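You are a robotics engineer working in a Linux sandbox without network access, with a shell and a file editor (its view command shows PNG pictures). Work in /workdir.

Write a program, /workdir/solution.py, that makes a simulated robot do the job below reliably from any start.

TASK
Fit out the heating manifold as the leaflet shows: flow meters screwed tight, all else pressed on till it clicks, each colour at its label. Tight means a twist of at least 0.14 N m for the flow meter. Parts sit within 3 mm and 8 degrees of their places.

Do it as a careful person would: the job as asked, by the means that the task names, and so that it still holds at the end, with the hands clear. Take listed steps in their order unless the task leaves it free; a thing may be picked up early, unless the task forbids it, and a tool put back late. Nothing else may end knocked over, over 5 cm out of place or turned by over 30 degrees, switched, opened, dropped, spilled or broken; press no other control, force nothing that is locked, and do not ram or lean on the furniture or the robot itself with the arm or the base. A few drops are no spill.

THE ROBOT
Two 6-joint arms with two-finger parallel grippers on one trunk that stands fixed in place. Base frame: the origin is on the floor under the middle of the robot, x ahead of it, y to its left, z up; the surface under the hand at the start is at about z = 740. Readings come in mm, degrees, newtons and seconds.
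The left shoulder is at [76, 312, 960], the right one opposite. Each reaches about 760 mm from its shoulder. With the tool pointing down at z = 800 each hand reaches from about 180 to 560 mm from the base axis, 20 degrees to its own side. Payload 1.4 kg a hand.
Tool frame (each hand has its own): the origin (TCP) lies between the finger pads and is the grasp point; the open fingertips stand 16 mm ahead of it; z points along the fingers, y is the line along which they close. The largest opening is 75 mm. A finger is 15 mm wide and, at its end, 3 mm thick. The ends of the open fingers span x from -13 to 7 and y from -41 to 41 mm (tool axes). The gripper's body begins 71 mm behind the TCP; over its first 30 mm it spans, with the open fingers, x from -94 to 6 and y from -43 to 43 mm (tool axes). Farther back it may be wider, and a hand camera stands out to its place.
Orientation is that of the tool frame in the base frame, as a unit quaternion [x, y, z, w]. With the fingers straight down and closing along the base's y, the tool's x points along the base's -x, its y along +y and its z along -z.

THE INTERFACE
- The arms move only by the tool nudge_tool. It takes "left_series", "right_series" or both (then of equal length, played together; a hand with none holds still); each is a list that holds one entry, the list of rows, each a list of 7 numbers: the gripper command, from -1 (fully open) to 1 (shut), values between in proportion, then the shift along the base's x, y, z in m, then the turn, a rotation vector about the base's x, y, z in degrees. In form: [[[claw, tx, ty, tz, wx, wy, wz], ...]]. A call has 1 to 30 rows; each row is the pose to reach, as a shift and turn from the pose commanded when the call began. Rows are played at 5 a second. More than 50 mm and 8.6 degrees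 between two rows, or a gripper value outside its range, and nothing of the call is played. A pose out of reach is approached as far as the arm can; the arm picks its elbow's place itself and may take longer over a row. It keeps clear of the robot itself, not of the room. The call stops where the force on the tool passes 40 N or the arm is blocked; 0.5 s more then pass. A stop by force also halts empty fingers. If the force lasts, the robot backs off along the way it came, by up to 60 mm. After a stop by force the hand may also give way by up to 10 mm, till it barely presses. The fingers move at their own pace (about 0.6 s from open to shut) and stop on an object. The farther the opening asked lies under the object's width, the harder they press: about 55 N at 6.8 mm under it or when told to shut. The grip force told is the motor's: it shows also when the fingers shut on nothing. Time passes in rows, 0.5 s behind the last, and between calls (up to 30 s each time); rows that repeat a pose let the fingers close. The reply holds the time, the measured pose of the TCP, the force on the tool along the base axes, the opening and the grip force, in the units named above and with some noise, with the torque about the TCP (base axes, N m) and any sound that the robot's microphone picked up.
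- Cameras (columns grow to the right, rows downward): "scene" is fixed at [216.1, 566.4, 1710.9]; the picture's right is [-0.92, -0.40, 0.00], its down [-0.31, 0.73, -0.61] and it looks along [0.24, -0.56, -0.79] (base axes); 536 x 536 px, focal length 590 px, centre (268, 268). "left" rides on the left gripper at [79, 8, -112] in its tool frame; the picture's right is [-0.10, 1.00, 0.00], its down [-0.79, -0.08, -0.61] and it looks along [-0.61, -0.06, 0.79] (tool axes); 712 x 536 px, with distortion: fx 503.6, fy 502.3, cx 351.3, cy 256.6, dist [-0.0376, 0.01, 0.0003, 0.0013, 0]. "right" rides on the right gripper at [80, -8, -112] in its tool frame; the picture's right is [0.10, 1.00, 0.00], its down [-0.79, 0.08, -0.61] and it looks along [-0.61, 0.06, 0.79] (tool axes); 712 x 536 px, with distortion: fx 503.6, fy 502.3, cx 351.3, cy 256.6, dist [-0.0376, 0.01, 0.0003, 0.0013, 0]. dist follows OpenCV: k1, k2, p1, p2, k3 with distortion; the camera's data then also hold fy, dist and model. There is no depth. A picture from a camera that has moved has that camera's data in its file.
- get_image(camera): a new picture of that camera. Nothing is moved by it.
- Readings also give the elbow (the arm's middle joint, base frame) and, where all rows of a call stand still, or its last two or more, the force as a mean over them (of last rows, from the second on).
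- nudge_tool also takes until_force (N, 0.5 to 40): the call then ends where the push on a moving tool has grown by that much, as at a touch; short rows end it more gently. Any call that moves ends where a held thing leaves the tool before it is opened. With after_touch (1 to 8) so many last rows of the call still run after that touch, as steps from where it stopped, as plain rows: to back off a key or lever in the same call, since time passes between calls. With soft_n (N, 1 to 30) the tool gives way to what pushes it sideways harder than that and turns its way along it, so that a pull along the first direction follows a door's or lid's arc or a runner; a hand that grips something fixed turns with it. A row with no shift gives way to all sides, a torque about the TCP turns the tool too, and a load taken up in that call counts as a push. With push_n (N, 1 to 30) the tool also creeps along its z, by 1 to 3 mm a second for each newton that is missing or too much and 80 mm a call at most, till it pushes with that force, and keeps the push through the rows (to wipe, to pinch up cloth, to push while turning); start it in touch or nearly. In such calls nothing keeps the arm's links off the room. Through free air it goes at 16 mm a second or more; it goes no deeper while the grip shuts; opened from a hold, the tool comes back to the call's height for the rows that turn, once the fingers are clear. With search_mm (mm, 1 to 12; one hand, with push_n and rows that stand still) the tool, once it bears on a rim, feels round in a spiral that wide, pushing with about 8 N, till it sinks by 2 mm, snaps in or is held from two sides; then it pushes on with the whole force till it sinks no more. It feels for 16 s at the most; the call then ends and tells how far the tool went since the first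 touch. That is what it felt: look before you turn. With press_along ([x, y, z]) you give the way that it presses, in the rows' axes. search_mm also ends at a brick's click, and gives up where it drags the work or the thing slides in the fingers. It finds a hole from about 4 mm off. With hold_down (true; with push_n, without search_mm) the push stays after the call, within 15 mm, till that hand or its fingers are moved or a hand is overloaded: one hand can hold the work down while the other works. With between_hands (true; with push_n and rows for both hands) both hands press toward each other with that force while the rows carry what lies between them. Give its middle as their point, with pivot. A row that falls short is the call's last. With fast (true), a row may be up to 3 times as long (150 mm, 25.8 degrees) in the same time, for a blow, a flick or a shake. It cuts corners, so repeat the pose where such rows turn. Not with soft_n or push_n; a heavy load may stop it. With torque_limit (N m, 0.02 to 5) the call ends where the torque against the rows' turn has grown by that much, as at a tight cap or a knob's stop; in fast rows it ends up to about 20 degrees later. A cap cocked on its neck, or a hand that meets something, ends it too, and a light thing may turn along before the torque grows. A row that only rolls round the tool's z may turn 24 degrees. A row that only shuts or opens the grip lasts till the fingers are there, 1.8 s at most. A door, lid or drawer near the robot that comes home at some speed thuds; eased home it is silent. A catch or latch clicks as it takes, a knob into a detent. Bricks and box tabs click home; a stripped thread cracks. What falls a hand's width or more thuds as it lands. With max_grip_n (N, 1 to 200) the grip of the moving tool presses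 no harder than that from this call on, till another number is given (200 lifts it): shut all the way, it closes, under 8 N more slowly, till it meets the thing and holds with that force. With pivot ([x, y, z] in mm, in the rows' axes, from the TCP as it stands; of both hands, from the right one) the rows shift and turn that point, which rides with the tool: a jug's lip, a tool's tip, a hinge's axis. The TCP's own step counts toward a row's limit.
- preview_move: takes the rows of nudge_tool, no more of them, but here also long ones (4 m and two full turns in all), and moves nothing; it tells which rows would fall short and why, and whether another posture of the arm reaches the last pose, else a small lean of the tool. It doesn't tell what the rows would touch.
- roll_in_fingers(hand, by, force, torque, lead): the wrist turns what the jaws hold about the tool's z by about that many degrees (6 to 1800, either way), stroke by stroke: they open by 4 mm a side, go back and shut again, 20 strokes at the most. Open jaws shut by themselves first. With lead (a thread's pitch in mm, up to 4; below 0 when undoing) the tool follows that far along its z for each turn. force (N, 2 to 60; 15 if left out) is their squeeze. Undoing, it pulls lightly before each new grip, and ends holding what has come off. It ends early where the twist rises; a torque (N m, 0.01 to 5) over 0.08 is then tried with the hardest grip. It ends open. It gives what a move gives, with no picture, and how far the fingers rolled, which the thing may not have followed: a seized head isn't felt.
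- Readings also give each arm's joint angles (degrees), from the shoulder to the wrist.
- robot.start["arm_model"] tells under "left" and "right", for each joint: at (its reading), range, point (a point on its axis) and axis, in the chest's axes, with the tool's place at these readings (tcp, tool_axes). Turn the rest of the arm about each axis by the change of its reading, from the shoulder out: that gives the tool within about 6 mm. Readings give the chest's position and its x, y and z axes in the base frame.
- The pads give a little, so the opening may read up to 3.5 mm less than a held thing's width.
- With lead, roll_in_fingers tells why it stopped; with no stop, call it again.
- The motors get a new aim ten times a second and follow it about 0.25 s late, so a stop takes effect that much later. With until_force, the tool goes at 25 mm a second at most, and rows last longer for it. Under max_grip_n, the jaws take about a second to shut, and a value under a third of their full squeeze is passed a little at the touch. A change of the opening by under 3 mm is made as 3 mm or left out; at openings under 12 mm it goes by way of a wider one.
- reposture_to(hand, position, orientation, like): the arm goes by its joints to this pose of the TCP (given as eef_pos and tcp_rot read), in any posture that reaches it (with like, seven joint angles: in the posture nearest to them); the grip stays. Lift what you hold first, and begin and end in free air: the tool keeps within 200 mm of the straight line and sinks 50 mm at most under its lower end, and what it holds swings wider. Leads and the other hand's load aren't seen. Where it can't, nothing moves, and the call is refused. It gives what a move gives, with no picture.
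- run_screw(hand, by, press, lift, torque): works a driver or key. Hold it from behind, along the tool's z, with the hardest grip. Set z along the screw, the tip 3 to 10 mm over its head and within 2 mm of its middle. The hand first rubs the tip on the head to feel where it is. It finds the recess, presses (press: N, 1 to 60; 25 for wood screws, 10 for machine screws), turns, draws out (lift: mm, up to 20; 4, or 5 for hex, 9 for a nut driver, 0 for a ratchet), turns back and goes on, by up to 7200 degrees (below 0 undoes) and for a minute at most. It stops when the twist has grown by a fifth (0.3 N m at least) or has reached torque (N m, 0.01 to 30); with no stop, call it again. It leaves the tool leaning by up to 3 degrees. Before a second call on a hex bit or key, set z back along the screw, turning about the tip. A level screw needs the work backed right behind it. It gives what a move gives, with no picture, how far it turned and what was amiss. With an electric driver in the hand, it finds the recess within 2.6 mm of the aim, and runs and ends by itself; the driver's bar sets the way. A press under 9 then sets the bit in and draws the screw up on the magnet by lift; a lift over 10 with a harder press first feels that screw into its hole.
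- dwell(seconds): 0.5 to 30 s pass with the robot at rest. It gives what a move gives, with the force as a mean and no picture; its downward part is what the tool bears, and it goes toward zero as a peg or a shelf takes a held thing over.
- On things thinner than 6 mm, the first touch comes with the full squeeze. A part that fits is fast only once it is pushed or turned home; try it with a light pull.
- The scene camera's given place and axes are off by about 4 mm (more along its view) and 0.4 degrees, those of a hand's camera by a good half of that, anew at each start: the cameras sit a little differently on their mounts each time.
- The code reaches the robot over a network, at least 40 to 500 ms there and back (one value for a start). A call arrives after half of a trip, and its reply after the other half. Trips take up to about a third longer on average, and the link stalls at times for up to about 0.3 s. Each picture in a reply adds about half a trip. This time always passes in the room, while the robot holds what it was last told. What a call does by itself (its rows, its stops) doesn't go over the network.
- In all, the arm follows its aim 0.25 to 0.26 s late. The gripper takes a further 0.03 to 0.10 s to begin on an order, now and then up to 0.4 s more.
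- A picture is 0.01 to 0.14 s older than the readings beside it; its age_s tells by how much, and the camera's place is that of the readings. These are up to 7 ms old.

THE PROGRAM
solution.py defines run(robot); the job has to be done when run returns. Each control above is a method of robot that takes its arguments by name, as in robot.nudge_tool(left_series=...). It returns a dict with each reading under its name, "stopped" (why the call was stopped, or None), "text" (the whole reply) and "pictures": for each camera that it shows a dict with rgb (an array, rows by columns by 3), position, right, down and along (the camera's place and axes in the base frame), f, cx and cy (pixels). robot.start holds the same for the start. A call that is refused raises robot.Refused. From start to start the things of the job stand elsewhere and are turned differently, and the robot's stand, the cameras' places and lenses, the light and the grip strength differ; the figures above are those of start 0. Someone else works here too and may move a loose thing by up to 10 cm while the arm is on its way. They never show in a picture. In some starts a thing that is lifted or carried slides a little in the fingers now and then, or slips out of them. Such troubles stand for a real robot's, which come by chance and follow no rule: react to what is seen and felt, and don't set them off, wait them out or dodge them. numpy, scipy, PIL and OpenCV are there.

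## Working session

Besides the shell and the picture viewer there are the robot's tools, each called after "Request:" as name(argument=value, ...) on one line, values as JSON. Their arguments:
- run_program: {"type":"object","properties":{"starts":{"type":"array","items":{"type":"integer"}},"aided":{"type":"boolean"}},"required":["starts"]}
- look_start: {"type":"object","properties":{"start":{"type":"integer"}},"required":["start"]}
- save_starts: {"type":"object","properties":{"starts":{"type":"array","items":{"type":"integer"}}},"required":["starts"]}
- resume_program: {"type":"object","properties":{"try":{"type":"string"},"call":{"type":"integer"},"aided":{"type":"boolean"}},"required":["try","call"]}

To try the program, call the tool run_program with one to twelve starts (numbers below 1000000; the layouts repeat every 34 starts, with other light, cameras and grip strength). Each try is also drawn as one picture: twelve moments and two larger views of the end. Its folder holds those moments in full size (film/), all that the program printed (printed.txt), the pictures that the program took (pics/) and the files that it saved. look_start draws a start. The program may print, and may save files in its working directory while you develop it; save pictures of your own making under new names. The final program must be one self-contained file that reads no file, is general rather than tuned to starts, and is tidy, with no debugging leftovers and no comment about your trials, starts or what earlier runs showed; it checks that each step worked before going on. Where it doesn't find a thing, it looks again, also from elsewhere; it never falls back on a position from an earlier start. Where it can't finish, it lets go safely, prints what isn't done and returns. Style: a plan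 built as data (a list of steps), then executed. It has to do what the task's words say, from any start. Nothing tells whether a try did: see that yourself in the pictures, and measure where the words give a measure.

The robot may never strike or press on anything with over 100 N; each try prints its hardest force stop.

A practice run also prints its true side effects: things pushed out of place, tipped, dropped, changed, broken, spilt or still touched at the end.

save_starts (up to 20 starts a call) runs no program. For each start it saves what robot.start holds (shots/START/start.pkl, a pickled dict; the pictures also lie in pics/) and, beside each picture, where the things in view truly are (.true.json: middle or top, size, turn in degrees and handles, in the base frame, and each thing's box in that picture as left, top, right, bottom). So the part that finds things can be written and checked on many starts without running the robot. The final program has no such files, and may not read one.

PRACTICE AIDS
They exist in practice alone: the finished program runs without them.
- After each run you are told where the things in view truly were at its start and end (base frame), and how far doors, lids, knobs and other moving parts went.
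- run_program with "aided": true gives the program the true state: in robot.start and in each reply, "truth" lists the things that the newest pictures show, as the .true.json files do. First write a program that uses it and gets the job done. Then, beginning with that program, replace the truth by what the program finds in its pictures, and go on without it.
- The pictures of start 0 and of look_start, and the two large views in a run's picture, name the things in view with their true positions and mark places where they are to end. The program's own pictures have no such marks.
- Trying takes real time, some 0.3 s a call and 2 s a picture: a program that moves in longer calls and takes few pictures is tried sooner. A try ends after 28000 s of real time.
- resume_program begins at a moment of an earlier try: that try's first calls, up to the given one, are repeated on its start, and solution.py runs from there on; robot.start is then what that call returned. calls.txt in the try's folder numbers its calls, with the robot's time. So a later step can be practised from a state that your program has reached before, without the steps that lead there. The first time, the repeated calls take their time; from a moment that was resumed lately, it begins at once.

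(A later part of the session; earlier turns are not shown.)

Request:
run_program(starts=[0,31])

```text
start 0: the program ran to its end; ended at 0 s after 0 calls; force stops 0; side effects: none; picture: runs/009_start0/film.png
truly, at the start (base frame, mm): flow meter middle [422.0, 259.0, 777.0], turned -80.0 degrees; flow meter middle [483.0, 270.0, 777.0], turned -80.0 degrees; flow meter middle [544.0, 280.0, 777.0], turned -80.0 degrees; flow meter middle [606.0, 291.0, 777.0], turned -80.0 degrees; lock collar middle [400.0, -180.0, 750.0], turned -90.0 degrees; lock collar middle [424.0, -331.0, 750.0], turned -72.0 degrees; lock collar middle [683.0, -230.0, 750.0], turned -86.0 degrees; lock collar middle [538.0, -306.0, 750.0], turned -100.0 degrees; valve head middle [583.0, -385.0, 766.0], turned -91.0 degrees; valve head middle [334.0, -349.0, 766.0], turned -51.0 degrees; valve head middle [752.0, -348.0, 766.0], turned -75.0 degrees; valve head middle [515.0, -382.0, 766.0], turned -92.0 degrees; pipe thermometer middle [412.0, 319.0, 759.0], turned -80.0 degrees; pipe thermometer middle [473.0, 329.0, 759.0], turned -80.0 degrees; wing handle middle [464.0, -430.0, 752.0], turned -82.0 degrees; wing handle middle [513.0, -481.0, 752.0], turned -79.0 degrees
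truly, at the end (base frame, mm): flow meter middle [422.0, 259.0, 777.0], turned -80.0 degrees; flow meter middle [483.0, 270.0, 777.0], turned -80.0 degrees; flow meter middle [544.0, 280.0, 777.0], turned -80.0 degrees; flow meter middle [606.0, 291.0, 777.0], turned -80.0 degrees; lock collar middle [400.0, -180.0, 750.0], turned -90.0 degrees; lock collar middle [424.0, -331.0, 750.0], turned -72.0 degrees; lock collar middle [683.0, -230.0, 750.0], turned -86.0 degrees; lock collar middle [538.0, -306.0, 750.0], turned -100.0 degrees; valve head middle [583.0, -385.0, 766.0], turned -91.0 degrees; valve head middle [334.0, -349.0, 766.0], turned -51.0 degrees; valve head middle [752.0, -348.0, 766.0], turned -75.0 degrees; valve head middle [515.0, -382.0, 766.0], turned -92.0 degrees; pipe thermometer middle [412.0, 319.0, 759.0], turned -80.0 degrees; pipe thermometer middle [473.0, 329.0, 759.0], turned -80.0 degrees; wing handle middle [464.0, -430.0, 752.0], turned -82.0 degrees; wing handle middle [513.0, -481.0, 752.0], turned -79.0 degrees
 try: f(Spy(robot))
         ~^^^^^^^^^^^^
  File "solution.py", line 1314, in main
    w.calibrate(arm);say(arm.calibration.values,arm.friction*10,arm.sag*10,w.scene.rooms)
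    ~~~~~~~~~~~^^^^^
  File "solution.py", line 1260, in calibrate
    view = self.look_at(arm, (x, y, FLOW_TOP), *view)
  File "solution.py", line 1242, in look_at
    self.travel(arm, tool)
    ~~~~~~~~~~~^^^^^^^^^^^
  File "solution.py", line 1233, in travel
    self.park(other)
    ~~~~~~~~~^^^^^^^
  File "solution.py", line 1227, in park
    arm.follow(route(arm, arm.tool_at(Arm.PARKED), self.scene.obstacles(arm.held)))
               ~~~~~^^^^^^^^^^^^^^^^^^^^^^^^^^^^^^^^^^^^^^^^^^^^^^^^^^^^^^^^^^^^^^
  File "solution.py", line 1113, in route
    return (rise * (ups[0][2, 3] > start[2, 3]) + across
            ~~~~~^~~~~~~~~~~~~~~~~~~~~~~~~~~~~~
TypeError: can't multiply sequence by non-int of type 'numpy.bool'

start 31: the program ran to its end; ended at 0 s after 0 calls; force stops 0; side effects: none; picture: runs/009_start31/film.png
truly, at the start (base frame, mm): flow meter middle [355.0, 133.0, 777.0], turned -85.0 degrees; flow meter middle [417.0, 138.0, 777.0], turned -85.0 degrees; flow meter middle [478.0, 144.0, 777.0], turned -85.0 degrees; flow meter middle [540.0, 149.0, 777.0], turned -85.0 degrees; lock collar middle [343.0, -288.0, 750.0], turned -103.0 degrees; lock collar middle [477.0, -381.0, 750.0], turned -90.0 degrees; lock collar middle [536.0, -406.0, 750.0], turned -118.0 degrees; lock collar middle [633.0, -388.0, 750.0], turned -91.0 degrees; valve head middle [701.0, -412.0, 766.0], turned -121.0 degrees; valve head middle [359.0, -459.0, 766.0], turned -120.0 degrees; valve head middle [628.0, -484.0, 766.0], turned -73.0 degrees; valve head middle [462.0, -470.0, 766.0], turned -109.0 degrees; pipe thermometer middle [350.0, 192.0, 759.0], turned -85.0 degrees; pipe thermometer middle [411.0, 198.0, 759.0], turned -85.0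 degrees; wing handle middle [457.0, -603.0, 752.0], turned -86.0 degrees; wing handle middle [585.0, -591.0, 752.0], turned -117.0 degrees
truly, at the end (base frame, mm): flow meter middle [355.0, 133.0, 777.0], turned -85.0 degrees; flow meter middle [417.0, 138.0, 777.0], turned -85.0 degrees; flow meter middle [478.0, 144.0, 777.0], turned -85.0 degrees; flow meter middle [540.0, 149.0, 777.0], turned -85.0 degrees; lock collar middle [343.0, -288.0, 750.0], turned -103.0 degrees; lock collar middle [477.0, -381.0, 750.0], turned -90.0 degrees; lock collar middle [536.0, -406.0, 750.0], turned -118.0 degrees; lock collar middle [633.0, -388.0, 750.0], turned -91.0 degrees; valve head middle [701.0, -412.0, 766.0], turned -121.0 degrees; valve head middle [359.0, -459.0, 766.0], turned -120.0 degrees; valve head middle [628.0, -484.0, 766.0], turned -73.0 degrees; valve head middle [462.0, -470.0, 766.0], turned -109.0 degrees; pipe thermometer middle [350.0, 192.0, 759.0], turned -85.0 degrees; pipe thermometer middle [411.0, 198.0, 759.0], turned -85.0 degrees; wing handle middle [457.0, -603.0, 752.0], turned -86.0 degrees; wing handle middle [585.0, -591.0, 752.0], turned -117.0 degrees
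 try: f(Spy(robot))
         ~^^^^^^^^^^^^
  File "solution.py", line 1314, in main
    w.calibrate(arm);say(arm.calibration.values,arm.friction*10,arm.sag*10,w.scene.rooms)
    ~~~~~~~~~~~^^^^^
  File "solution.py", line 1260, in calibrate
    view = self.look_at(arm, (x, y, FLOW_TOP), *view)
  File "solution.py", line 1242, in look_at
    self.travel(arm, tool)
    ~~~~~~~~~~~^^^^^^^^^^^
  File "solution.py", line 1233, in travel
    self.park(other)
    ~~~~~~~~~^^^^^^^
  File "solution.py", line 1227, in park
    arm.follow(route(arm, arm.tool_at(Arm.PARKED), self.scene.obstacles(arm.held)))
               ~~~~~^^^^^^^^^^^^^^^^^^^^^^^^^^^^^^^^^^^^^^^^^^^^^^^^^^^^^^^^^^^^^^
  File "solution.py", line 1113, in route
    return (rise * (ups[0][2, 3] > start[2, 3]) + across
            ~~~~~^~~~~~~~~~~~~~~~~~~~~~~~~~~~~~
TypeError: can't multiply sequence by non-int of type 'numpy.bool'
```

```bash
cd /workdir && ls && wc -l src/*.py dev/*.py && cat mk.sh && cat src/a_geometry.py src/b_chain.py
```

```text
anchor.py
ba.py
build.sh
dev
dev.txt
errfit.py
errfit2.py
exp1.py
fitman.py
kin.py
layouts.py
mk.sh
montage.py
ortho.py
pics
runs
sfm.py
shots
solution.py
src
start0
tmp
  159 src/a_geometry.py
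   77 src/b_chain.py
  259 src/c_vision.py
  172 src/d_things.py
   75 src/e_calibration.py
  171 src/f_scene.py
  166 src/g_arm.py
  127 src/h_planning.py
   61 src/i_worker.py
   58 dev/common.py
   40 dev/exp2.py
   21 dev/exp3.py
   58 dev/fitparts.py
   41 dev/hooks.py
   21 dev/testcal.py
   14 dev/testlock.py
   20 dev/testspot.py
 1540 total
#!/bin/bash
cd /workdir; cat src/*.py "${@/#/dev/}" > solution.py; python -c "import solution"
"""Fits out the heating manifold as its leaflet shows.

Lengths are in mm, angles in degrees, forces in N and torques in N m.  A pose
is a 4 x 4 matrix.  The "world" is the base frame as the hand cameras find it.
"""
import itertools
from dataclasses import dataclass, field
from functools import lru_cache

import cv2
import numpy as np
from scipy.optimize import least_squares, linear_sum_assignment
from scipy.spatial import ConvexHull
from scipy.spatial.transform import Rotation

TABLE = 740.0
UP = np.array([0.0, 0.0, 1.0])


class Trouble(Exception):
    """Something did not go as planned."""


# ---------------------------------------------------------------- geometry

def spin(axis, angle):
    """Rotation matrix about the x (0), y (1) or z (2) axis."""
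    c, s = np.cos(np.radians(angle)), np.sin(np.radians(angle))
    i, j = (axis + 1) % 3, (axis + 2) % 3
    m = np.eye(3)
    m[i, i], m[i, j], m[j, i], m[j, j] = c, -s, s, c
    return m


def pose(position=(0, 0, 0), rotation=None):
    m = np.eye(4)
    m[:3, 3] = position
    if rotation is not None:
        m[:3, :3] = rotation
    return m


def inverse(m):
    return pose(-m[:3, :3].T @ m[:3, 3], m[:3, :3].T)


def apply(m, points):
    return np.asarray(points, float) @ m[:3, :3].T + m[:3, 3]


def shifted(m, shift):
    return pose(m[:3, 3] + shift, m[:3, :3])


def raised(m, height):
    return shifted(m, height * UP)


def turn_matrix(turn):
    return cv2.Rodrigues(np.radians(np.asarray(turn, float)))[0]


def turn_vector(rotation):
    return Rotation.from_matrix(rotation).as_rotvec(degrees=True)


def moved(m, step):
    """The pose shifted by step[:3] and turned about its origin by step[3:]."""
    return pose(m[:3, 3] + step[:3], turn_matrix(step[3:6]) @ m[:3, :3])


def step_between(a, b):
    """The step for which moved(a, step) is b."""
    return np.r_[b[:3, 3] - a[:3, 3], turn_vector(b[:3, :3] @ a[:3, :3].T)]


def upright(position, yaw=0.0):
    return pose(position, spin(2, yaw))


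def yaw_of(m):
    return np.degrees(np.arctan2(m[1, 0], m[0, 0]))


def tilt_of(m):
    return np.degrees(np.arccos(np.clip(m[2, 2], -1, 1)))


def wrap(angle, period=360.0):
    return (angle + period / 2) % period - period / 2


def unit(v):
    return v / (np.linalg.norm(v, axis=-1, keepdims=True) + 1e-12)


def gap_xy(a, b):
    """Distance between two poses as seen from above."""
    return np.linalg.norm(a[:2, 3] - b[:2, 3])


def hand_axes(yaw, lean):
    """Tool axes: fingers down, closing level, tips leaning ahead along yaw."""
    return spin(2, yaw) @ spin(1, 180 - lean)


def ring(radius, z, count):
    a = np.arange(count) * 2 * np.pi / count
    return np.c_[radius * np.cos(a), radius * np.sin(a), np.full(count, z)]


FACES = 18


def solid(corners):
    """A convex solid, as FACES half-spaces: rows (n, d) with n.x + d <= 0."""
    planes = ConvexHull(np.asarray(corners, float)).equations
    planes = planes[np.unique(planes.round(4), axis=0, return_index=True)[1]]
    return np.resize(planes, (FACES, 4))


def block(xs, ys, zs):
    return solid(list(itertools.product(xs, ys, zs)))


def frustum(r0, z0, r1, z1):
    return solid(np.r_[ring(r0, z0, FACES - 2), ring(r1, z1, FACES - 2)])


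def placed(solids, m):
    return np.asarray(solids) @ inverse(m)


def heights_over(solids, points):
    """Signed distance of each point from each face: solids x faces x points."""
    return solids[..., :3] @ points.T + solids[..., 3:]


def clearance(solids, points):
    """About the least distance between the points and the solids."""
    middle = points.mean(0, keepdims=True)
    reach = np.linalg.norm(points - middle, axis=1).max()
    near = solids[heights_over(solids, middle).max(1)[:, 0] < reach + 30]
    return heights_over(near, points).max(1).min(initial=30.0)


def hidden(solids, points, eye, swell=-0.3):
    """Which points lie behind one of the solids, as seen from the eye."""
    if not len(points):
        return np.zeros(0, bool)
    there = heights_over(solids, eye[None]) - swell
    box = np.array(list(itertools.product(*zip(points.min(0), points.max(0)))))
    between = ~((there > 0) & (heights_over(solids, box) > swell)).all(2).any(1)
    here, there = heights_over(solids[between], points) - swell, there[between]
    crossing = here / (here - there + 1e-9)
    enter = np.where(here > 0, np.where(there > 0, 2.0, crossing), 0.0).max(1)
    leave = np.where((there > 0) & (here <= 0), crossing, 1.0).min(1)
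    return (enter < leave).any(0)



# -------------------------------------------------------------- kinematics

class Chain:
    """One arm as it is drawn.  Joint vectors hold its six real joints."""

    LOW = np.array([-148.0, -88, 14, -88, 2, -118])
    HIGH = np.array([173.0, 118, 175, 88, 178, 118])
    LINKS = np.array([(20, 0, 0), (0, 0, 264), (-60, 0, 245), (0, 0, 74),
                      (0, 0, 0), (44, 0, 166.3)])
    AXES = (2, 1, 1, 1, 0, 2)
    ZERO = np.array([0, 0, 0, 0, 90, 0])
    STIFFNESS = np.radians([80, 80, 80, 10, 10, 10])    # N m per degree

    def __init__(self, side):
        hand = 1 if side == "left" else -1
        self.root = np.array([60.0, 300 * hand, 960])
        self.sense = np.array([-hand, 1, 1, 1, -hand, -hand])

    def forward(self, q):
        """The tool's pose, and the place and the axis of each joint."""
        point, axes = self.root, np.eye(3)
        places, hinges = np.zeros((6, 3)), np.zeros((6, 3))
        for j, angle in enumerate((q - self.ZERO) * self.sense):
            places[j], hinges[j] = point, axes[:, self.AXES[j]] * self.sense[j]
            axes = axes @ spin(self.AXES[j], angle)
            point = point + axes @ self.LINKS[j]
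        return pose(point, axes), places, hinges

    def tool(self, q):
        return self.forward(q)[0]

    def jacobian(self, q, point=(0, 0, 0)):
        """The step of a point of the tool for one degree of each joint."""
        tool, places, hinges = self.forward(q)
        levers = apply(tool, point) - places
        return np.vstack([np.radians(np.cross(hinges, levers)).T, hinges.T])

    def joints(self, tool):
        """The joint angles for a tool pose, or None if it is out of reach."""
        x, y, z = tool[:3, 3] - tool[:3, :3] @ self.LINKS[5] - self.root
        bearing = np.degrees(np.arctan2(y, x))
        m = spin(2, -bearing) @ tool[:3, :3]
        pitch = np.arctan2(m[0, 2], m[2, 2]) % (2 * np.pi)
        upper, wrist = self.LINKS[1, 2], self.LINKS[3, 2]
        fore = np.linalg.norm(self.LINKS[2])
        out = np.hypot(x, y) - self.LINKS[0, 0] - wrist * np.sin(pitch)
        up = z - wrist * np.cos(pitch)
        cosine = (out**2 + up**2 - upper**2 - fore**2) / (2 * upper * fore)
        if abs(cosine) > 1:
            return None
        bend = np.arccos(cosine)
        shoulder = np.arctan2(out, up) - np.arctan2(
            fore * np.sin(bend), upper + fore * cosine)
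        elbow = bend + np.arctan2(-self.LINKS[2, 0], self.LINKS[2, 2])
        q = self.ZERO + self.sense * np.degrees([
            np.radians(bearing), shoulder, elbow, pitch - shoulder - elbow,
            -np.arcsin(np.clip(m[1, 2], -1, 1)), np.arctan2(m[1, 0], m[1, 1])])
        return q if (q >= self.LOW).all() and (q <= self.HIGH).all() else None

    def weight_torques(self, q):
        """What the arm's own weight asks of each joint, roughly."""
        tool, places, hinges = self.forward(q)
        masses = [(1.4, (places[1] + places[2]) / 2, 1),
                  (1.0, (places[2] + places[3]) / 2, 2), (0.45, places[3], 2),
                  (0.4, places[4], 3),
                  (0.8, places[4] + tool[:3, :3] @ (10, 0, 60), 5)]
        moments = sum(kg * (centre - places) * (np.arange(6) <= last)[:, None]
                      for kg, centre, last in masses)
        torques = (hinges * np.cross(moments, -0.00981 * UP)).sum(1)
        return torques * (1, 1, 1, 1, 2, 1)

    def slack(self, q):
        """How far the joints are from their limits and a stretched elbow."""
        return min((q - self.LOW - (0, 0, 10, 0, 0, 0)).min(),
                   (self.HIGH - q).min())
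```

```bash
cd /workdir && cat src/c_vision.py src/d_things.py
```

```text
# ------------------------------------------------------------------ vision

# The ranges of hue, of saturation, of brightness, and of the brightness as a
# share of that of the surroundings.
ANY = (0, 999)
COLOURS = {
    "red": ((340, 372), (0.42, 1), (25, 999), ANY),
    "pink": ((335, 380), (0.14, 0.7), (60, 999), ANY),
    "orange": ((14, 35), (0.5, 1), (60, 999), ANY),
    "yellow": ((38, 64), (0.48, 1), (60, 999), ANY),
    "green": ((85, 160), (0.28, 1), (30, 999), ANY),
    "blue": ((198, 236), (0.42, 1), (30, 999), ANY),
    "purple": ((250, 305), (0.28, 1), (30, 999), ANY),
    "brass": ((22, 62), (0.45, 1), (20, 999), ANY),
    "white": (ANY, (0, 0.22), (140, 999), ANY),
    "grey": (ANY, (0, 0.38), (55, 999), (0.8, 9)),
    "black": (ANY, (0, 0.55), (0, 110), (0, 0.75)),
}


@dataclass
class Shape:
    """What a thing looks like and what room it takes, in its own frame."""
    edges: np.ndarray       # rows of a point and the way the edge runs there
    cones: list             # (r0, z0, r1, z1), whose sides show as outlines
    solids: np.ndarray
    marks: list             # (colour names, points that show one of them)
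    piece: tuple = None     # the size of the pieces that a large thing is sought in

    def outline(self, eye):
        rows = [self.edges]
        bearing, far = np.arctan2(eye[1], eye[0]), np.hypot(eye[0], eye[1])
        for r0, z0, r1, z1 in self.cones:
            cosine = (r0 + (r1 - r0) * (eye[2] - z0) / (z1 - z0)) / far
            if abs(cosine) < 0.95:
                for a in bearing + np.array([1, -1]) * np.arccos(cosine):
                    way = np.array([np.cos(a), np.sin(a), 0])
                    rows.append(line(r0 * way + z0 * UP, r1 * way + z1 * UP))
        return np.vstack(rows)


def line(start, end, pitch=2.0):
    start, end = np.array(start, float), np.array(end, float)
    count = max(1, int(np.linalg.norm(end - start) / pitch))
    along = (np.arange(count)[:, None] + 0.75) / (count + 0.5)
    return np.c_[start + along * (end - start),
                 np.tile(unit(end - start), (count, 1))]


def loop(corners, pitch=2.0):
    return np.vstack([line(a, b, pitch)
                      for a, b in zip(corners, np.roll(corners, -1, 0))])


def circle(radius, z, x=0.0, y=0.0, pitch=2.5):
    ways = ring(1, 0, max(8, int(2 * np.pi * radius / pitch)))
    return np.c_[ways * radius + (x, y, z), np.cross(UP, ways)]


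def freedom(x=0, y=0, z=0, tilt=0, yaw=0, axes=np.eye(3)):
    """How far a guessed pose may be off, as columns of steps."""
    return np.kron(np.eye(2), axes) * (x, y, z, tilt, tilt, yaw)


@dataclass
class Fit:
    pose: np.ndarray
    support: float = 0.0            # how much of the outline was found, 0 to 1
    count: int = 0                  # how many of its points were in view
    stray: float = 0.0              # how far from the guess, in its freedoms
    information: np.ndarray = None  # what the picture tells about the step


class View:
    """A hand camera's picture, with the camera's pose in the world."""

    GRIPPER_ROWS = 0.22     # the bottom of each picture shows the grey gripper

    def __init__(self, picture, camera, fingers):
        self.pose, self.fingers = camera, fingers
        self.focal = np.array([picture["f"], picture.get("fy", picture["f"])])
        self.centre = np.array([picture["cx"], picture["cy"]])
        self.distortion = picture.get("dist", np.zeros(5))
        rgb = picture["rgb"].astype(np.float32)
        height, width = rgb.shape[:2]
        self.size = np.array([width, height * (1 - self.GRIPPER_ROWS)])
        grey = rgb[-30:, width // 3:2 * width // 3].mean((0, 1))
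        self.rgb = cv2.GaussianBlur(rgb * (grey.mean() / grey)**0.6, (0, 0), 0.7)
        soft = cv2.GaussianBlur(self.rgb, (0, 0), 0.9)
        hue, saturation, value = cv2.split(cv2.cvtColor(soft, cv2.COLOR_RGB2HSV))
        self.tones = hue, saturation, value, value / (cv2.blur(value, (91, 91)) + 1)
        du, dv = (cv2.Sobel(soft, -1, *way) / 8 for way in ((1, 0), (0, 1)))
        self.slopes = np.dstack(
            [(du * du).sum(2), (du * dv).sum(2), (dv * dv).sum(2)])
        self.masks = {}

    @property
    def eye(self):
        return self.pose[:3, 3]

    def move_to(self, camera):
        self.fingers = placed(self.fingers, camera @ inverse(self.pose))
        self.pose = camera

    def project(self, points):
        local = (points - self.eye) @ self.pose[:3, :3]
        flat = local[..., :2] / np.maximum(local[..., 2:], 1e-3)
        x, y = np.moveaxis(np.clip(flat, -1.5, 1.5), -1, 0)
        k1, k2, p1, p2, k3 = self.distortion
        r2 = x * x + y * y
        gain = 1 + r2 * (k1 + r2 * (k2 + r2 * k3))
        return self.centre + self.focal * np.stack(
            [x * gain + 2 * p1 * x * y + p2 * (r2 + 2 * x * x),
             y * gain + p1 * (r2 + 2 * y * y) + 2 * p2 * x * y], -1)

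    def frames(self, points):
        pixels = self.project(points)
        return ((pixels > 4) & (pixels < self.size - 5)).all(1)

    def sees(self, points, solids):
        """Which points are in the picture and not behind anything."""
        seen = self.frames(points)
        seen[seen] = ~hidden(self.fingers, points[seen], self.eye, 1.5)
        seen[seen] = ~hidden(solids, points[seen], self.eye)
        return seen

    @staticmethod
    def sample(image, pixels):
        flat = pixels.reshape(len(pixels), -1, 2).astype(np.float32)
        values = np.concatenate([
            cv2.remap(image, flat[i:i + 30000], None, cv2.INTER_LINEAR)
            for i in range(0, len(flat), 30000)])
        return values.reshape(pixels.shape[:-1] + image.shape[2:])

    def mask(self, name):
        if name not in self.masks:
            (low, high), *ranges = COLOURS[name]
            found = (self.tones[0] - low) % 360 <= high - low
            for tone, (low, high) in zip(self.tones[1:], ranges):
                found &= (tone >= low) & (tone <= high)
            found[int(self.size[1]):] = False
            self.masks[name] = found.astype(np.float32)
        return self.masks[name]

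    def share(self, names, points):
        """The share of the points (last but one axis) with such a colour."""
        mask = np.max([self.mask(name) for name in names], 0)
        return self.sample(mask, self.project(points)).mean(-1)

    def colour_scores(self, shape, rotation, places):
        """How well the shape's colours show, for it standing at each place."""
        return np.array([self.share(names, places[:, None] + points @ rotation.T)
                         for names, points in shape.marks])

    def shown_colours(self, shape, where, others):
        """For each mark in view, the colour it shows best and how well."""
        shown = {}
        for index, (names, points) in enumerate(shape.marks):
            points = apply(where, points)
            seen = self.sees(points, others)
            if seen.mean() >= 0.5:
                shown[index] = max((self.share([name], points[seen]), name)
                                   for name in names)
        return shown

    def edge_strength(self, pixels, normals):
        """0 to 1: how clear an edge with that normal shows at each pixel."""
        uu, uv, vv = np.moveaxis(self.sample(self.slopes, pixels), -1, 0)
        u, v = np.moveaxis(normals, -1, 0)
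        across = np.maximum(uu * u * u + 2 * uv * u * v + vv * v * v, 0)
        along = np.maximum(uu + vv - across, 0)
        clear = np.maximum(np.sqrt(across) - 1.5 * np.sqrt(along) - 0.7, 0)
        return clear / (clear + 2.5)

    def nearest_edges(self, pixels, normals, reach):
        """How far along its normal each pixel's edge lies, and its weight."""
        steps = np.arange(-reach - 1, reach + 1.1, 0.5)
        spots = pixels[:, None] + steps[:, None] * normals[:, None]
        aside = normals[:, None, ::-1] * (1, -1)
        colours = sum(self.sample(self.rgb, spots + k * aside)
                      for k in (-1, 0, 1)) / 3
        rise = np.linalg.norm(colours[:, 3:] - colours[:, :-3], axis=2)
        steps = (steps[4:-1] + steps[1:-4]) / 2
        before, peak, after = rise[:, :-2], rise[:, 1:-1], rise[:, 2:]
        height = peak * (peak >= before) * (peak >= after)
        best = (np.sqrt(height) * np.exp(-0.5 * (steps / reach)**2)).argmax(1)
        at = np.arange(len(pixels)), best
        fine = (before - after)[at] / ((before + after - 2 * peak)[at] - 1e-6)
        return (steps[best] + np.clip(fine, -1, 1) / 4,
                np.clip((height[at] - 4) / 12, 0, 1))

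    def trace(self, shape, where, others=None):
        """The outline's points, pixels and normals: all that face the camera,
        or, given the other things' solids, those that are in view."""
        rows = shape.outline(apply(inverse(where), self.eye))
        points = apply(where, rows[:, :3])
        seen = ~hidden(placed(shape.solids, where), points, self.eye)
        if others is not None:
            seen[seen] = self.sees(points[seen], others)
        points, ways = points[seen], rows[seen, 3:] @ where[:3, :3].T
        pixels = self.project(points)
        ways = unit(self.project(points + 0.1 * ways) - pixels)
        return points, pixels, ways[:, ::-1] * (1, -1)

    def sweep(self, pixels, normals, reach, pieces):
        """Shifts each piece of an outline to where it lies best on the edges,
        and tells how far that takes each pixel along its normal."""
        span = np.arange(-reach, reach + 0.1, 1.0 if reach < 9 else 1.5)
        shifts = np.array(list(itertools.product(span, span)))
        strength = self.edge_strength(pixels + shifts[:, None], normals)
        strength *= 1 - 0.15 * (shifts**2).sum(1, keepdims=True) / reach**2
        offsets = np.zeros(len(pixels))
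        for piece in np.unique(pieces):
            own = pieces == piece
            offsets[own] = normals[own] @ shifts[strength[:, own].sum(1).argmax()]
        return offsets

    def fit(self, shape, guess, free, others, sweep=0, pivot=None):
        """Lays the shape's outline on the picture's edges.

        free holds the guess's freedoms, as steps about the pivot, and sweep
        tells by how many pixels it may be off."""
        pivot = pose(guess[:3, 3] if pivot is None else pivot)
        amounts, where = np.zeros(free.shape[1]), guess
        rounds = [("whole", sweep)] * (sweep > 0)
        if sweep > 12:
            rounds += [("pieces", 14), ("pieces", 7)] if shape.piece else [("whole", 6)]
        rounds += [("points", reach) for reach in (4, 3, 2, 1.5, 1.5)]
        for manner, reach in rounds:
            points, pixels, normals = self.trace(shape, where, others)
            if len(points) < 12:
                return Fit(guess)
            if manner == "points":
                offsets, weights = self.nearest_edges(pixels, normals, reach)
            else:
                pieces = np.zeros(len(points))
                if manner == "pieces":
                    pieces = apply(inverse(where), points) // shape.piece @ (50, 1, 0)
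                offsets = self.sweep(pixels, normals, reach, pieces)
                weights = np.ones(len(points))
            scale = reach / 2.5
            pulls = np.stack([((self.project(points + 0.01 * way) - pixels)
                               * normals).sum(1) / 0.01 for way in np.eye(3)], 1)
            levers = points - pivot[:3, 3] - (free @ amounts)[:3]
            slopes = np.c_[pulls, np.radians(np.cross(levers, pulls))]
            rows, change = slopes @ free, np.zeros(len(amounts))
            for loose in (3, 2, 1, 1):
                misses = (offsets - rows @ change) / (scale * loose)
                trust = weights / (1 + misses**2)**2 / max(1.0, scale)**2
                change = np.linalg.solve(
                    rows.T * trust @ rows + np.eye(len(amounts)),
                    rows.T * trust @ offsets - amounts)
            amounts = amounts + change
            where = moved(pivot, free @ amounts) @ inverse(pivot) @ guess
        spots = pixels + normals * (rows @ change)[:, None]
        return Fit(where, self.edge_strength(spots, normals).mean(), len(points),
                   np.linalg.norm(amounts), slopes.T * trust @ slopes)


# ------------------------------------------------------------ the gripper

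# a finger's sections: z in the tool frame, x from, x to, thickness
FINGER = [(17, -5, 6.5, 2.5), (0, -20, 7, 6.5), (-20, -39, 7, 14),
          (-40, -62, 7, 26), (-50, -88, 7, 31), (-64, -88, 7, 31)]
WIDEST = 75.0


def finger_solids(gap):
    return np.array([
        solid([(x, side * (gap / 2 + y), z) for z, x0, x1, thick in pair
               for x in (x0, x1) for y in (0, thick)])
        for side in (1, -1) for pair in zip(FINGER, FINGER[1:])])


@lru_cache
def hand_cloud(gap):
    """Points on the fingers, the gripper's body, the wrist and the camera."""
    sections = np.array(FINGER[::-1], float)
    points = []
    for z in np.r_[17:-42:-4.5, -50, -64]:
        x0, x1, thick = (np.interp(z, sections[:, 0], sections[:, i])
                         for i in (1, 2, 3))
        points += [(x, side * (gap / 2 + y), z) for side in (1, -1)
                   for x in np.linspace(x0, x1, 3 + int((x1 - x0) / 9))
                   for y in (0, thick)]
    points += list(itertools.product(
        np.linspace(-94, 7, 8), np.linspace(-47, 47, 9), (-62, -90)))
    points += list(itertools.product(
        np.linspace(54, 104, 5), np.linspace(-32, 32, 6), (-92, -116, -142)))
    return np.vstack([points] + [ring(34, z, 12) + (-44, 0, 0)
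                                 for z in range(-105, -210, -25)])


# ------------------------------------------------------------ the manifold

# The world's origin lies under the manifold, midway between its four circuits.
FLOW_X, RETURN_X = -50.0, 50.0
FLOW_TOP, RETURN_TOP = 815.5, 851.0         # the rims of the sockets
CIRCUITS = (82.5, 27.5, -27.5, -82.5)
STEM_Y, GAUGE_Y, VENT_Y = 202.5, 142.5, -137.5
BARS = {"red": (FLOW_X, FLOW_TOP), "blue": (RETURN_X, RETURN_TOP)}
ROOM_COLOURS = ("green", "yellow", "purple", "orange")


def label_corners(x, top, y, width, height):
    return np.array([(x - 18.6, y + a * width / 2, top - 31 + b * height / 2)
                     for a, b in ((1, 1), (-1, 1), (-1, -1), (1, -1))])


def label_spots(corners):
    """Points on a label, clear of its lettering."""
    middle = corners.mean(0)
    return middle + 0.8 * (loop(corners, 9)[:, :3] - middle)


ROOM_LABELS = [label_corners(RETURN_X, RETURN_TOP, y, 44.2, 22.2)
               for y in CIRCUITS]


def manifold_shape(rooms):
    """rooms holds the colours that each circuit's label may have."""
    edges = [loop(corners, 4) for corners in ROOM_LABELS]
    marks = list(zip(rooms, map(label_spots, ROOM_LABELS)))
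    solids = []
    for colour, (x, top) in BARS.items():
        corners = label_corners(x, top, GAUGE_Y, 46.2, 16.4)
        edges.append(loop(corners, 4))
        marks.append(((colour,), label_spots(corners)))
        marks.append((("brass",), line((x, -150, top - 13), (x, 160, top - 13), 25)[:, :3]))
        sockets = [(GAUGE_Y, 10, 5.6), (VENT_Y, 13, 8.8)]
        sockets += [(y, 13.3, 9.4) if x == FLOW_X else (y, 14.5, 0) for y in CIRCUITS]
        for y, outer, inner in sockets:
            rim = top if inner else top - 1.5
            edges += [circle(r, rim, x, y, 4) for r in (outer, inner) if r]
            solids.append(placed(frustum(outer, top - 14, outer, rim - 0.3), pose((x, y, 0))))
        edges.append(circle(10.5, top - 10.5, x, STEM_Y, 4))
        solids += [
            block((x - 18, x + 18), (-172, 175), (top - 49, top - 14)),
            block((x - 15, x + 15), (175, 250), (top - 47, top - 15)),
            block((x - 3, x + 3), (STEM_Y - 5, STEM_Y + 5), (top - 15, top + 1.5))]
    return Shape(np.vstack(edges), [], np.array(solids), marks, (100, 55, 1000))




# --------------------------------------------------------------- the parts

RACK_TOP = TABLE + 18.5


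@dataclass(frozen=True)
class Grip:
    """Where the pads take a part."""
    width: float
    height: float           # of the pads' grasp point over the part's foot
    pad: float              # that point's z in the tool frame
    lowest: float           # the fingertips stay this high over the foot
    turns: tuple = ()       # the tool's yaws on the part, where not any will do


@dataclass(eq=False)
class Kind:
    """One kind of part.  Its frame has the origin at its foot and z up."""
    name: str
    shape: Shape
    colours: tuple          # what it comes in, as shown by its first mark
    radius: float
    height: float
    spigot: float           # how much of it is sunk when it stands in the rack
    support: float          # the least support that a true sighting has
    grips: tuple
    symmetry: float = 0     # the least turn that looks alike; 0 if it is round

    @property
    def stands(self):
        return RACK_TOP - self.spigot if self.spigot else TABLE

    @property
    def cloud(self):
        return np.vstack([ring(self.radius, z, 8) for z in (0, self.height)])


def turned_shape(cones, circles, marks):
    return Shape(np.vstack([circle(*c) for c in circles]), cones,
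                 np.array([frustum(*c) for c in cones]), marks)


def handle_shape():
    hub = [(-7.3, -9.2), (7.3, -9.2), (7.3, 9.2), (-7.3, 9.2)]
    wing = [(9.2, 6.1), (27.5, 11.1), (27.5, 22), (18.7, 22), (9.2, 16.2)]
    edges = [loop([(x, y, z) for x, y in hub]) for z in (0, 16.9)]
    edges += [line((x, y, 0), (x, y, 16.9)) for x, y in hub]
    solids = [block((-7.3, 7.3), (-9.2, 9.2), (0, 16.9))]
    for side in (1, -1):
        faces = [[(x, side * y, z) for y, z in wing] for x in (-3, 3)]
        edges += [line(a, b) for face in faces for a, b in zip(face, face[1:])]
        edges.append(line(faces[0][2], faces[1][2]))
        solids.append(solid(faces[0] + faces[1]))
    return Shape(np.vstack(edges), [], np.array(solids),
                 [(tuple(BARS), ring(5.5, 17, 8))])


METER = Kind("flow meter", turned_shape(
    [(8, 0, 8, 11.5), (12.7, 11.5, 12.7, 26.8), (7.9, 26.8, 7.9, 58)],
    [(8, 0), (12.7, 11.5), (7.9, 26.8)],
    [(("pink",), ring(3, 52, 6)), (("black",), ring(10.5, 22, 10))]),
    (), 12.7, 60, 11.5, 0.42, (Grip(25.4, 21, 9, 13),))
COLLAR = Kind("lock collar", turned_shape(
    [(17, 0.3, 17, 21.2)], [(17, 0.3), (17, 21.2), (8.5, 21.2)],
    [(("red",), ring(14, 21, 12))]),
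    (), 17, 21, 0, 0.55, (Grip(34, 13, 8, 3),))
HEAD = Kind("valve head", turned_shape(
    [(19.1, 0, 19.1, 12), (20.9, 12, 20.9, 47.6), (20.9, 47.6, 17.9, 51.7)],
    [(19.1, 0), (20.9, 12), (20.9, 15.3), (20.9, 19.4), (17.9, 51.7), (8, 51.7)],
    [(ROOM_COLOURS, ring(14, 52, 10)), (("white",), ring(4, 52, 6))]),
    ROOM_COLOURS, 21, 52, 0, 0.4, (Grip(42, 38, 5, 20), Grip(42, 42, 9, 20)))
GAUGE = Kind("thermometer", turned_shape(
    [(4.5, 0, 4.5, 11.8), (20, 11.8, 20, 23.8)],
    [(4.5, 0), (20, 11.8), (20, 23.8), (17.1, 25)],
    [(tuple(BARS), ring(19, 22, 12)), (("white",), ring(11, 25, 10))]),
    tuple(BARS), 20, 25, 11.8, 0.55, (Grip(40, 20, 10, 13),))
HANDLE = Kind("wing handle", handle_shape(), tuple(BARS), 28, 23, 0, 0.38,
              (Grip(56, 17, 9, 4, (0, 180)), Grip(15, 11, 10, 2.5, (90, -90))), 180)
VENT = Kind("air vent", turned_shape(
    [(8, 0, 8, 11.7), (15.9, 11.7, 15.9, 45.2), (15.9, 45.2, 12.9, 49.2),
     (4.8, 49.2, 4.8, 56.4)],
    [(8, 0), (15.9, 11.7), (12.9, 49.2), (4.8, 49.2), (4.8, 56.4)],
    [(("black",), ring(2, 54, 5)), (("grey",), ring(10.5, 49, 10))]),
    (), 16, 57, 11.7, 0.42, (Grip(32, 33, 4, 14), Grip(32, 39, 9, 14)))
```

```bash
cd /workdir && cat src/e_calibration.py src/f_scene.py
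```

```text
# ------------------------------------------------------------- calibration

class Calibration:
    """Where an arm truly is, learnt from its pictures of the manifold.

    The unknowns are each joint's offset, its give under load and its play,
    the arm's place in the world, and the camera's seat on the hand."""

    EXPECTED = np.r_[np.zeros(6), 0.04, 0.04, 0.025, 0.3, 0.3, 0.33,
                     0.16, 0, 0, 0, 0.1, 0.02, np.zeros(12)]
    SPREAD = np.r_[0.6, 0.6, 0.6, 3, 3, 3, 0.01, 0.012, 0.012, 0.06, 0.06, 0.06,
                   0.05, 0.01, 0.01, 0.03, 0.05, 0.03,
                   60, 60, 10, 1.5, 1.5, 4, 1.5, 1.5, 1.5, 0.25, 0.25, 0.25]
    USUAL_LOAD = np.array([0, 8, 5, 0, 0, 0])
    PLAY_LOAD = np.array([0.22, 1, 1, 0.12, 0.1, 0.1])
    SCATTER = np.array([0.45, 0.45, 0.45, 0.09, 0.09, 0.09])

    def __init__(self, chain):
        self.chain = chain
        self.values = self.EXPECTED.copy()
        self.covariance = np.diag(self.SPREAD**2)
        self.root = pose(chain.root + (-530, 80, 0))
        self.sights = []

    @property
    def base(self):
        return moved(self.root, self.values[18:24]) @ pose(-self.chain.root)

    def terms(self, q, lag):
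        load = self.chain.weight_torques(q) + Chain.STIFFNESS * lag
        return np.hstack([np.eye(6), np.diag(load - self.USUAL_LOAD),
                          np.diag(np.tanh(load / self.PLAY_LOAD))])

    def errors(self, q, lag):
        """True joint angles less read ones, when they trail the aim by lag."""
        return self.terms(q, lag) @ self.values[:18]

    def camera(self, q, terms, mount):
        """The camera's pose, and the step it takes with each unknown."""
        links, base = q + terms @ self.values[:18], self.base
        seat = moved(mount, self.values[24:])
        tool = base @ self.chain.tool(links)
        camera = tool @ seat
        lever = camera[:3, 3] - self.root[:3, 3] - self.values[18:21]
        by_base = np.eye(6)
        by_base[:3, 3:] = np.radians(np.cross(np.eye(3), lever)).T
        by_joint = np.kron(np.eye(2), base[:3, :3]) @ self.chain.jacobian(links, seat[:3, 3])
        return camera, np.hstack([by_joint @ terms, by_base,
                                  np.kron(np.eye(2), tool[:3, :3])])

    def doubt(self, q, terms, mount):
        """How far the camera may be off, as columns of steps."""
        slopes = self.camera(q, terms, mount)[1]
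        return np.linalg.cholesky(slopes @ self.covariance @ slopes.T
                                  + np.diag(self.SCATTER**2))

    def learn(self, q, terms, mount, camera, information):
        """Takes in a picture that was found to be taken from that pose."""
        weight = np.linalg.solve(
            np.eye(6) + information * self.SCATTER**2, information)
        self.sights.append((q, terms, mount, camera, weight))
        for _ in range(4):
            normal = np.diag(self.SPREAD**-2)
            pull = normal @ (self.EXPECTED - self.values)
            for *reading, camera, weight in self.sights:
                expected, slopes = self.camera(*reading)
                miss = step_between(expected, camera)
                if len(self.sights) > 4:
                    weight = weight / (1 + miss @ weight @ miss / 30)
                normal = normal + slopes.T @ weight @ slopes
                pull = pull + slopes.T @ weight @ miss
            self.covariance = np.linalg.inv(normal)
            self.values = self.values + self.covariance @ pull


# --------------------------------------------------------------- the scene

def grid(xs, ys, zs):
    return np.stack(np.meshgrid(xs, ys, zs), -1).reshape(-1, 3).astype(float)


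def peaks(scores, places, least, apart, most):
    """The best places, no two of them close together."""
    found, scores = [], scores.copy()
    while len(found) < most and scores.max(initial=0) >= least:
        found.append(places[scores.argmax()])
        scores[np.linalg.norm(places - found[-1], axis=1) < apart] = 0
    return found


@dataclass(eq=False)
class Part:
    kind: Kind
    colour: str
    pose: np.ndarray
    state: str = "loose"    # then "held", "seated" and "fast"
    clearness: float = 0.0  # how good the sighting was that placed it

    def __str__(self):
        return f"{self.colour} {self.kind.name}".strip()

    @property
    def solids(self):
        return placed(self.kind.shape.solids, self.pose)


class Scene:
    """What is known of the manifold and of the parts."""

    KINDS = (METER, COLLAR, HEAD, GAUGE, HANDLE, VENT)
    PLACES = grid(np.arange(-340, 340, 3.5), np.arange(-580, 600, 3.5), 0)

    def __init__(self):
        self.parts = []
        self.votes = [dict.fromkeys(ROOM_COLOURS, 0.0) for _ in CIRCUITS]
        self.rooms = None
        self.manifold = manifold_shape([ROOM_COLOURS] * len(CIRCUITS))

    def solids(self, *but):
        return np.vstack([self.manifold.solids]
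                         + [p.solids for p in self.parts if p not in but])

    def obstacles(self, *but):
        """The things, and the strip where the leaflet leans back."""
        beside = [p.pose[1, 3] for p in self.parts if p.pose[0, 3] + p.kind.radius > 180]
        ends = (max([-270] + [y + 55 for y in beside if y < 0]),
                min([350] + [y - 55 for y in beside if y > 150]))
        leaflet = solid([(x, y, z) for y in ends for x, z in (
            (195, TABLE), (345, TABLE + 260), (420, TABLE))])
        return np.vstack([self.solids(*but), [leaflet]])

    def loose(self, kind, colour=None):
        return [p for p in self.parts if p.kind is kind and p.state == "loose"
                and colour in (None, p.colour)]

    def find_manifold(self, view, doubt):
        """The manifold as the view shows it, or None."""
        lever = FLOW_TOP * UP - view.eye
        sway = doubt[:3] + np.radians(np.cross(doubt[3:].T, lever)).T
        reach = min(2.5 * np.linalg.norm(sway, 2), 140)
        guesses = [np.eye(4)]
        if reach > 14:
            span = np.arange(-reach, reach, 5)
            places = grid(span, span, (-20, 0, 20))
            for yaw in (-6, 0, 6):
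                scores = view.colour_scores(self.manifold, spin(2, yaw), places)
                guesses += [upright(place, yaw) for place in
                            peaks(scores.sum(0), places, 1.5, 30, 3)]
        others = self.solids()[len(self.manifold.solids):]
        best, most = None, 0
        for guess in guesses:
            fit = Fit(guess, 1.0)
            for sweep in (20, 13) if reach > 6 else (8,):
                if fit.support > 0.3:
                    fit = view.fit(self.manifold, fit.pose, 1.5 * doubt, others,
                                   sweep, view.eye)
            worth = fit.support**4 * fit.count
            if fit.support > 0.5 and fit.count > 50 and worth > most and (
                    reach <= 14 or self.labels_agree(view, fit, others)):
                best, most = fit, worth
        return best

    def labels_agree(self, view, fit, others):
        """Whether the labels in view rule out that the fit is a circuit off."""
        shown = view.shown_colours(self.manifold, fit.pose, others)
        labels = {index: share for index, (share, name) in shown.items()
                  if name != "brass"}
        telling = [i for i in labels if len(self.manifold.marks[i][0]) == 1]
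        return (fit.support > 0.6 and len(labels) > 1 and len(telling) > 0
                and min(labels.values()) > 0.35)

    def read_labels(self, view, where):
        """Counts the room labels' colours; settles them once all are clear."""
        for votes, corners in zip(self.votes, ROOM_LABELS):
            spots = apply(where, label_spots(corners))
            spots = spots[view.sees(spots, placed(self.solids(), where))]
            if len(spots) > 6 and unit(view.eye - spots[0])[0] < -0.3:
                for name in votes:
                    votes[name] += view.share([name], spots)
        table = np.array([list(votes.values()) for votes in self.votes])
        rows, columns = linear_sum_assignment(-table)
        if np.sort(table[rows, columns])[1] > 0.5:
            self.rooms = [ROOM_COLOURS[c] for c in columns]
            self.manifold = manifold_shape([(name,) for name in self.rooms])

    def examine(self, view, kind, guess, others, spread=4.0):
        """The part of that kind near the guess, if the view shows one."""
        free = freedom(spread, spread, 1.5, 0, 10 * (kind is HANDLE))
        ground = [[(0, 0, 1, 0.5 - guess[2, 3] - kind.spigot)] * FACES]
        others = np.vstack([others, ground])
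        fit = view.fit(kind.shape, guess, free, others, 2.5 * spread)
        shown = view.shown_colours(kind.shape, fit.pose, others)
        whole = (view.trace(kind.shape, fit.pose)[0][:, 2] >= -ground[0][0][3]).sum()
        if (fit.support < kind.support or fit.count < 0.55 * whole
                or len(shown) < len(kind.shape.marks)
                or min(share for share, _ in shown.values()) < 0.5
                or kind is HANDLE and self.wings_shown(view, fit.pose) < 0.6):
            return None
        far = np.linalg.norm(fit.pose[:3, 3] - view.eye)
        return Part(kind, shown[0][1] if kind.colours else "", fit.pose,
                    clearness=fit.support * fit.count / whole * 300 / far)

    def sightings(self, view):
        """The parts that the view shows standing on the table or in the rack."""
        others = self.solids(*[p for p in self.parts if p.state == "loose"])
        near = self.PLACES + (TABLE + 25) * UP
        near = self.PLACES[(np.linalg.norm(near - view.eye, axis=1) < 560)
                           & view.frames(near)]
        found = []
        for kind in self.KINDS if len(near) else ():
            places = near + kind.stands * UP
            scores = view.colour_scores(kind.shape, np.eye(3), places).min(0)
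            likely = scores > 0.5
            tops = places[likely] + kind.shape.marks[0][1].mean(0)
            scores[likely] *= view.sees(tops, others)
            for place in peaks(scores, places, 0.55, 0.8 * kind.radius, 14):
                guess = pose(place)
                if kind is HANDLE:
                    guess = max((upright(place, yaw) for yaw in range(0, 180, 8)),
                                key=lambda g: self.wings_shown(view, g))
                found.append(self.examine(view, kind, guess, others))
        kept = []
        for part in sorted(filter(None, found), key=lambda p: -p.clearness):
            if all(gap_xy(part.pose, other.pose) > 24 for other in kept):
                kept.append(part)
        return kept

    def take_stock(self, view):
        """Brings the list of loose parts up to date with the view."""
        seen = self.sightings(view)
        for new in seen:
            near = [p for p in self.parts if p.state == "loose"
                    and gap_xy(p.pose, new.pose) < 24]
            same = [p for p in near if str(p) == str(new)]
            if same and (new.clearness > 0.8 * same[0].clearness):
                same[0].pose, same[0].clearness = new.pose, new.clearness
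            elif all(p.clearness < new.clearness for p in near) and not same:
                self.parts = [p for p in self.parts if p not in near] + [new]
        return seen

    @staticmethod
    def wings_shown(view, where):
        wings = apply(where, grid((-2, 2), (-25, -19, -14, 14, 19, 25), (13, 19)))
        return view.share(BARS, wings)
```

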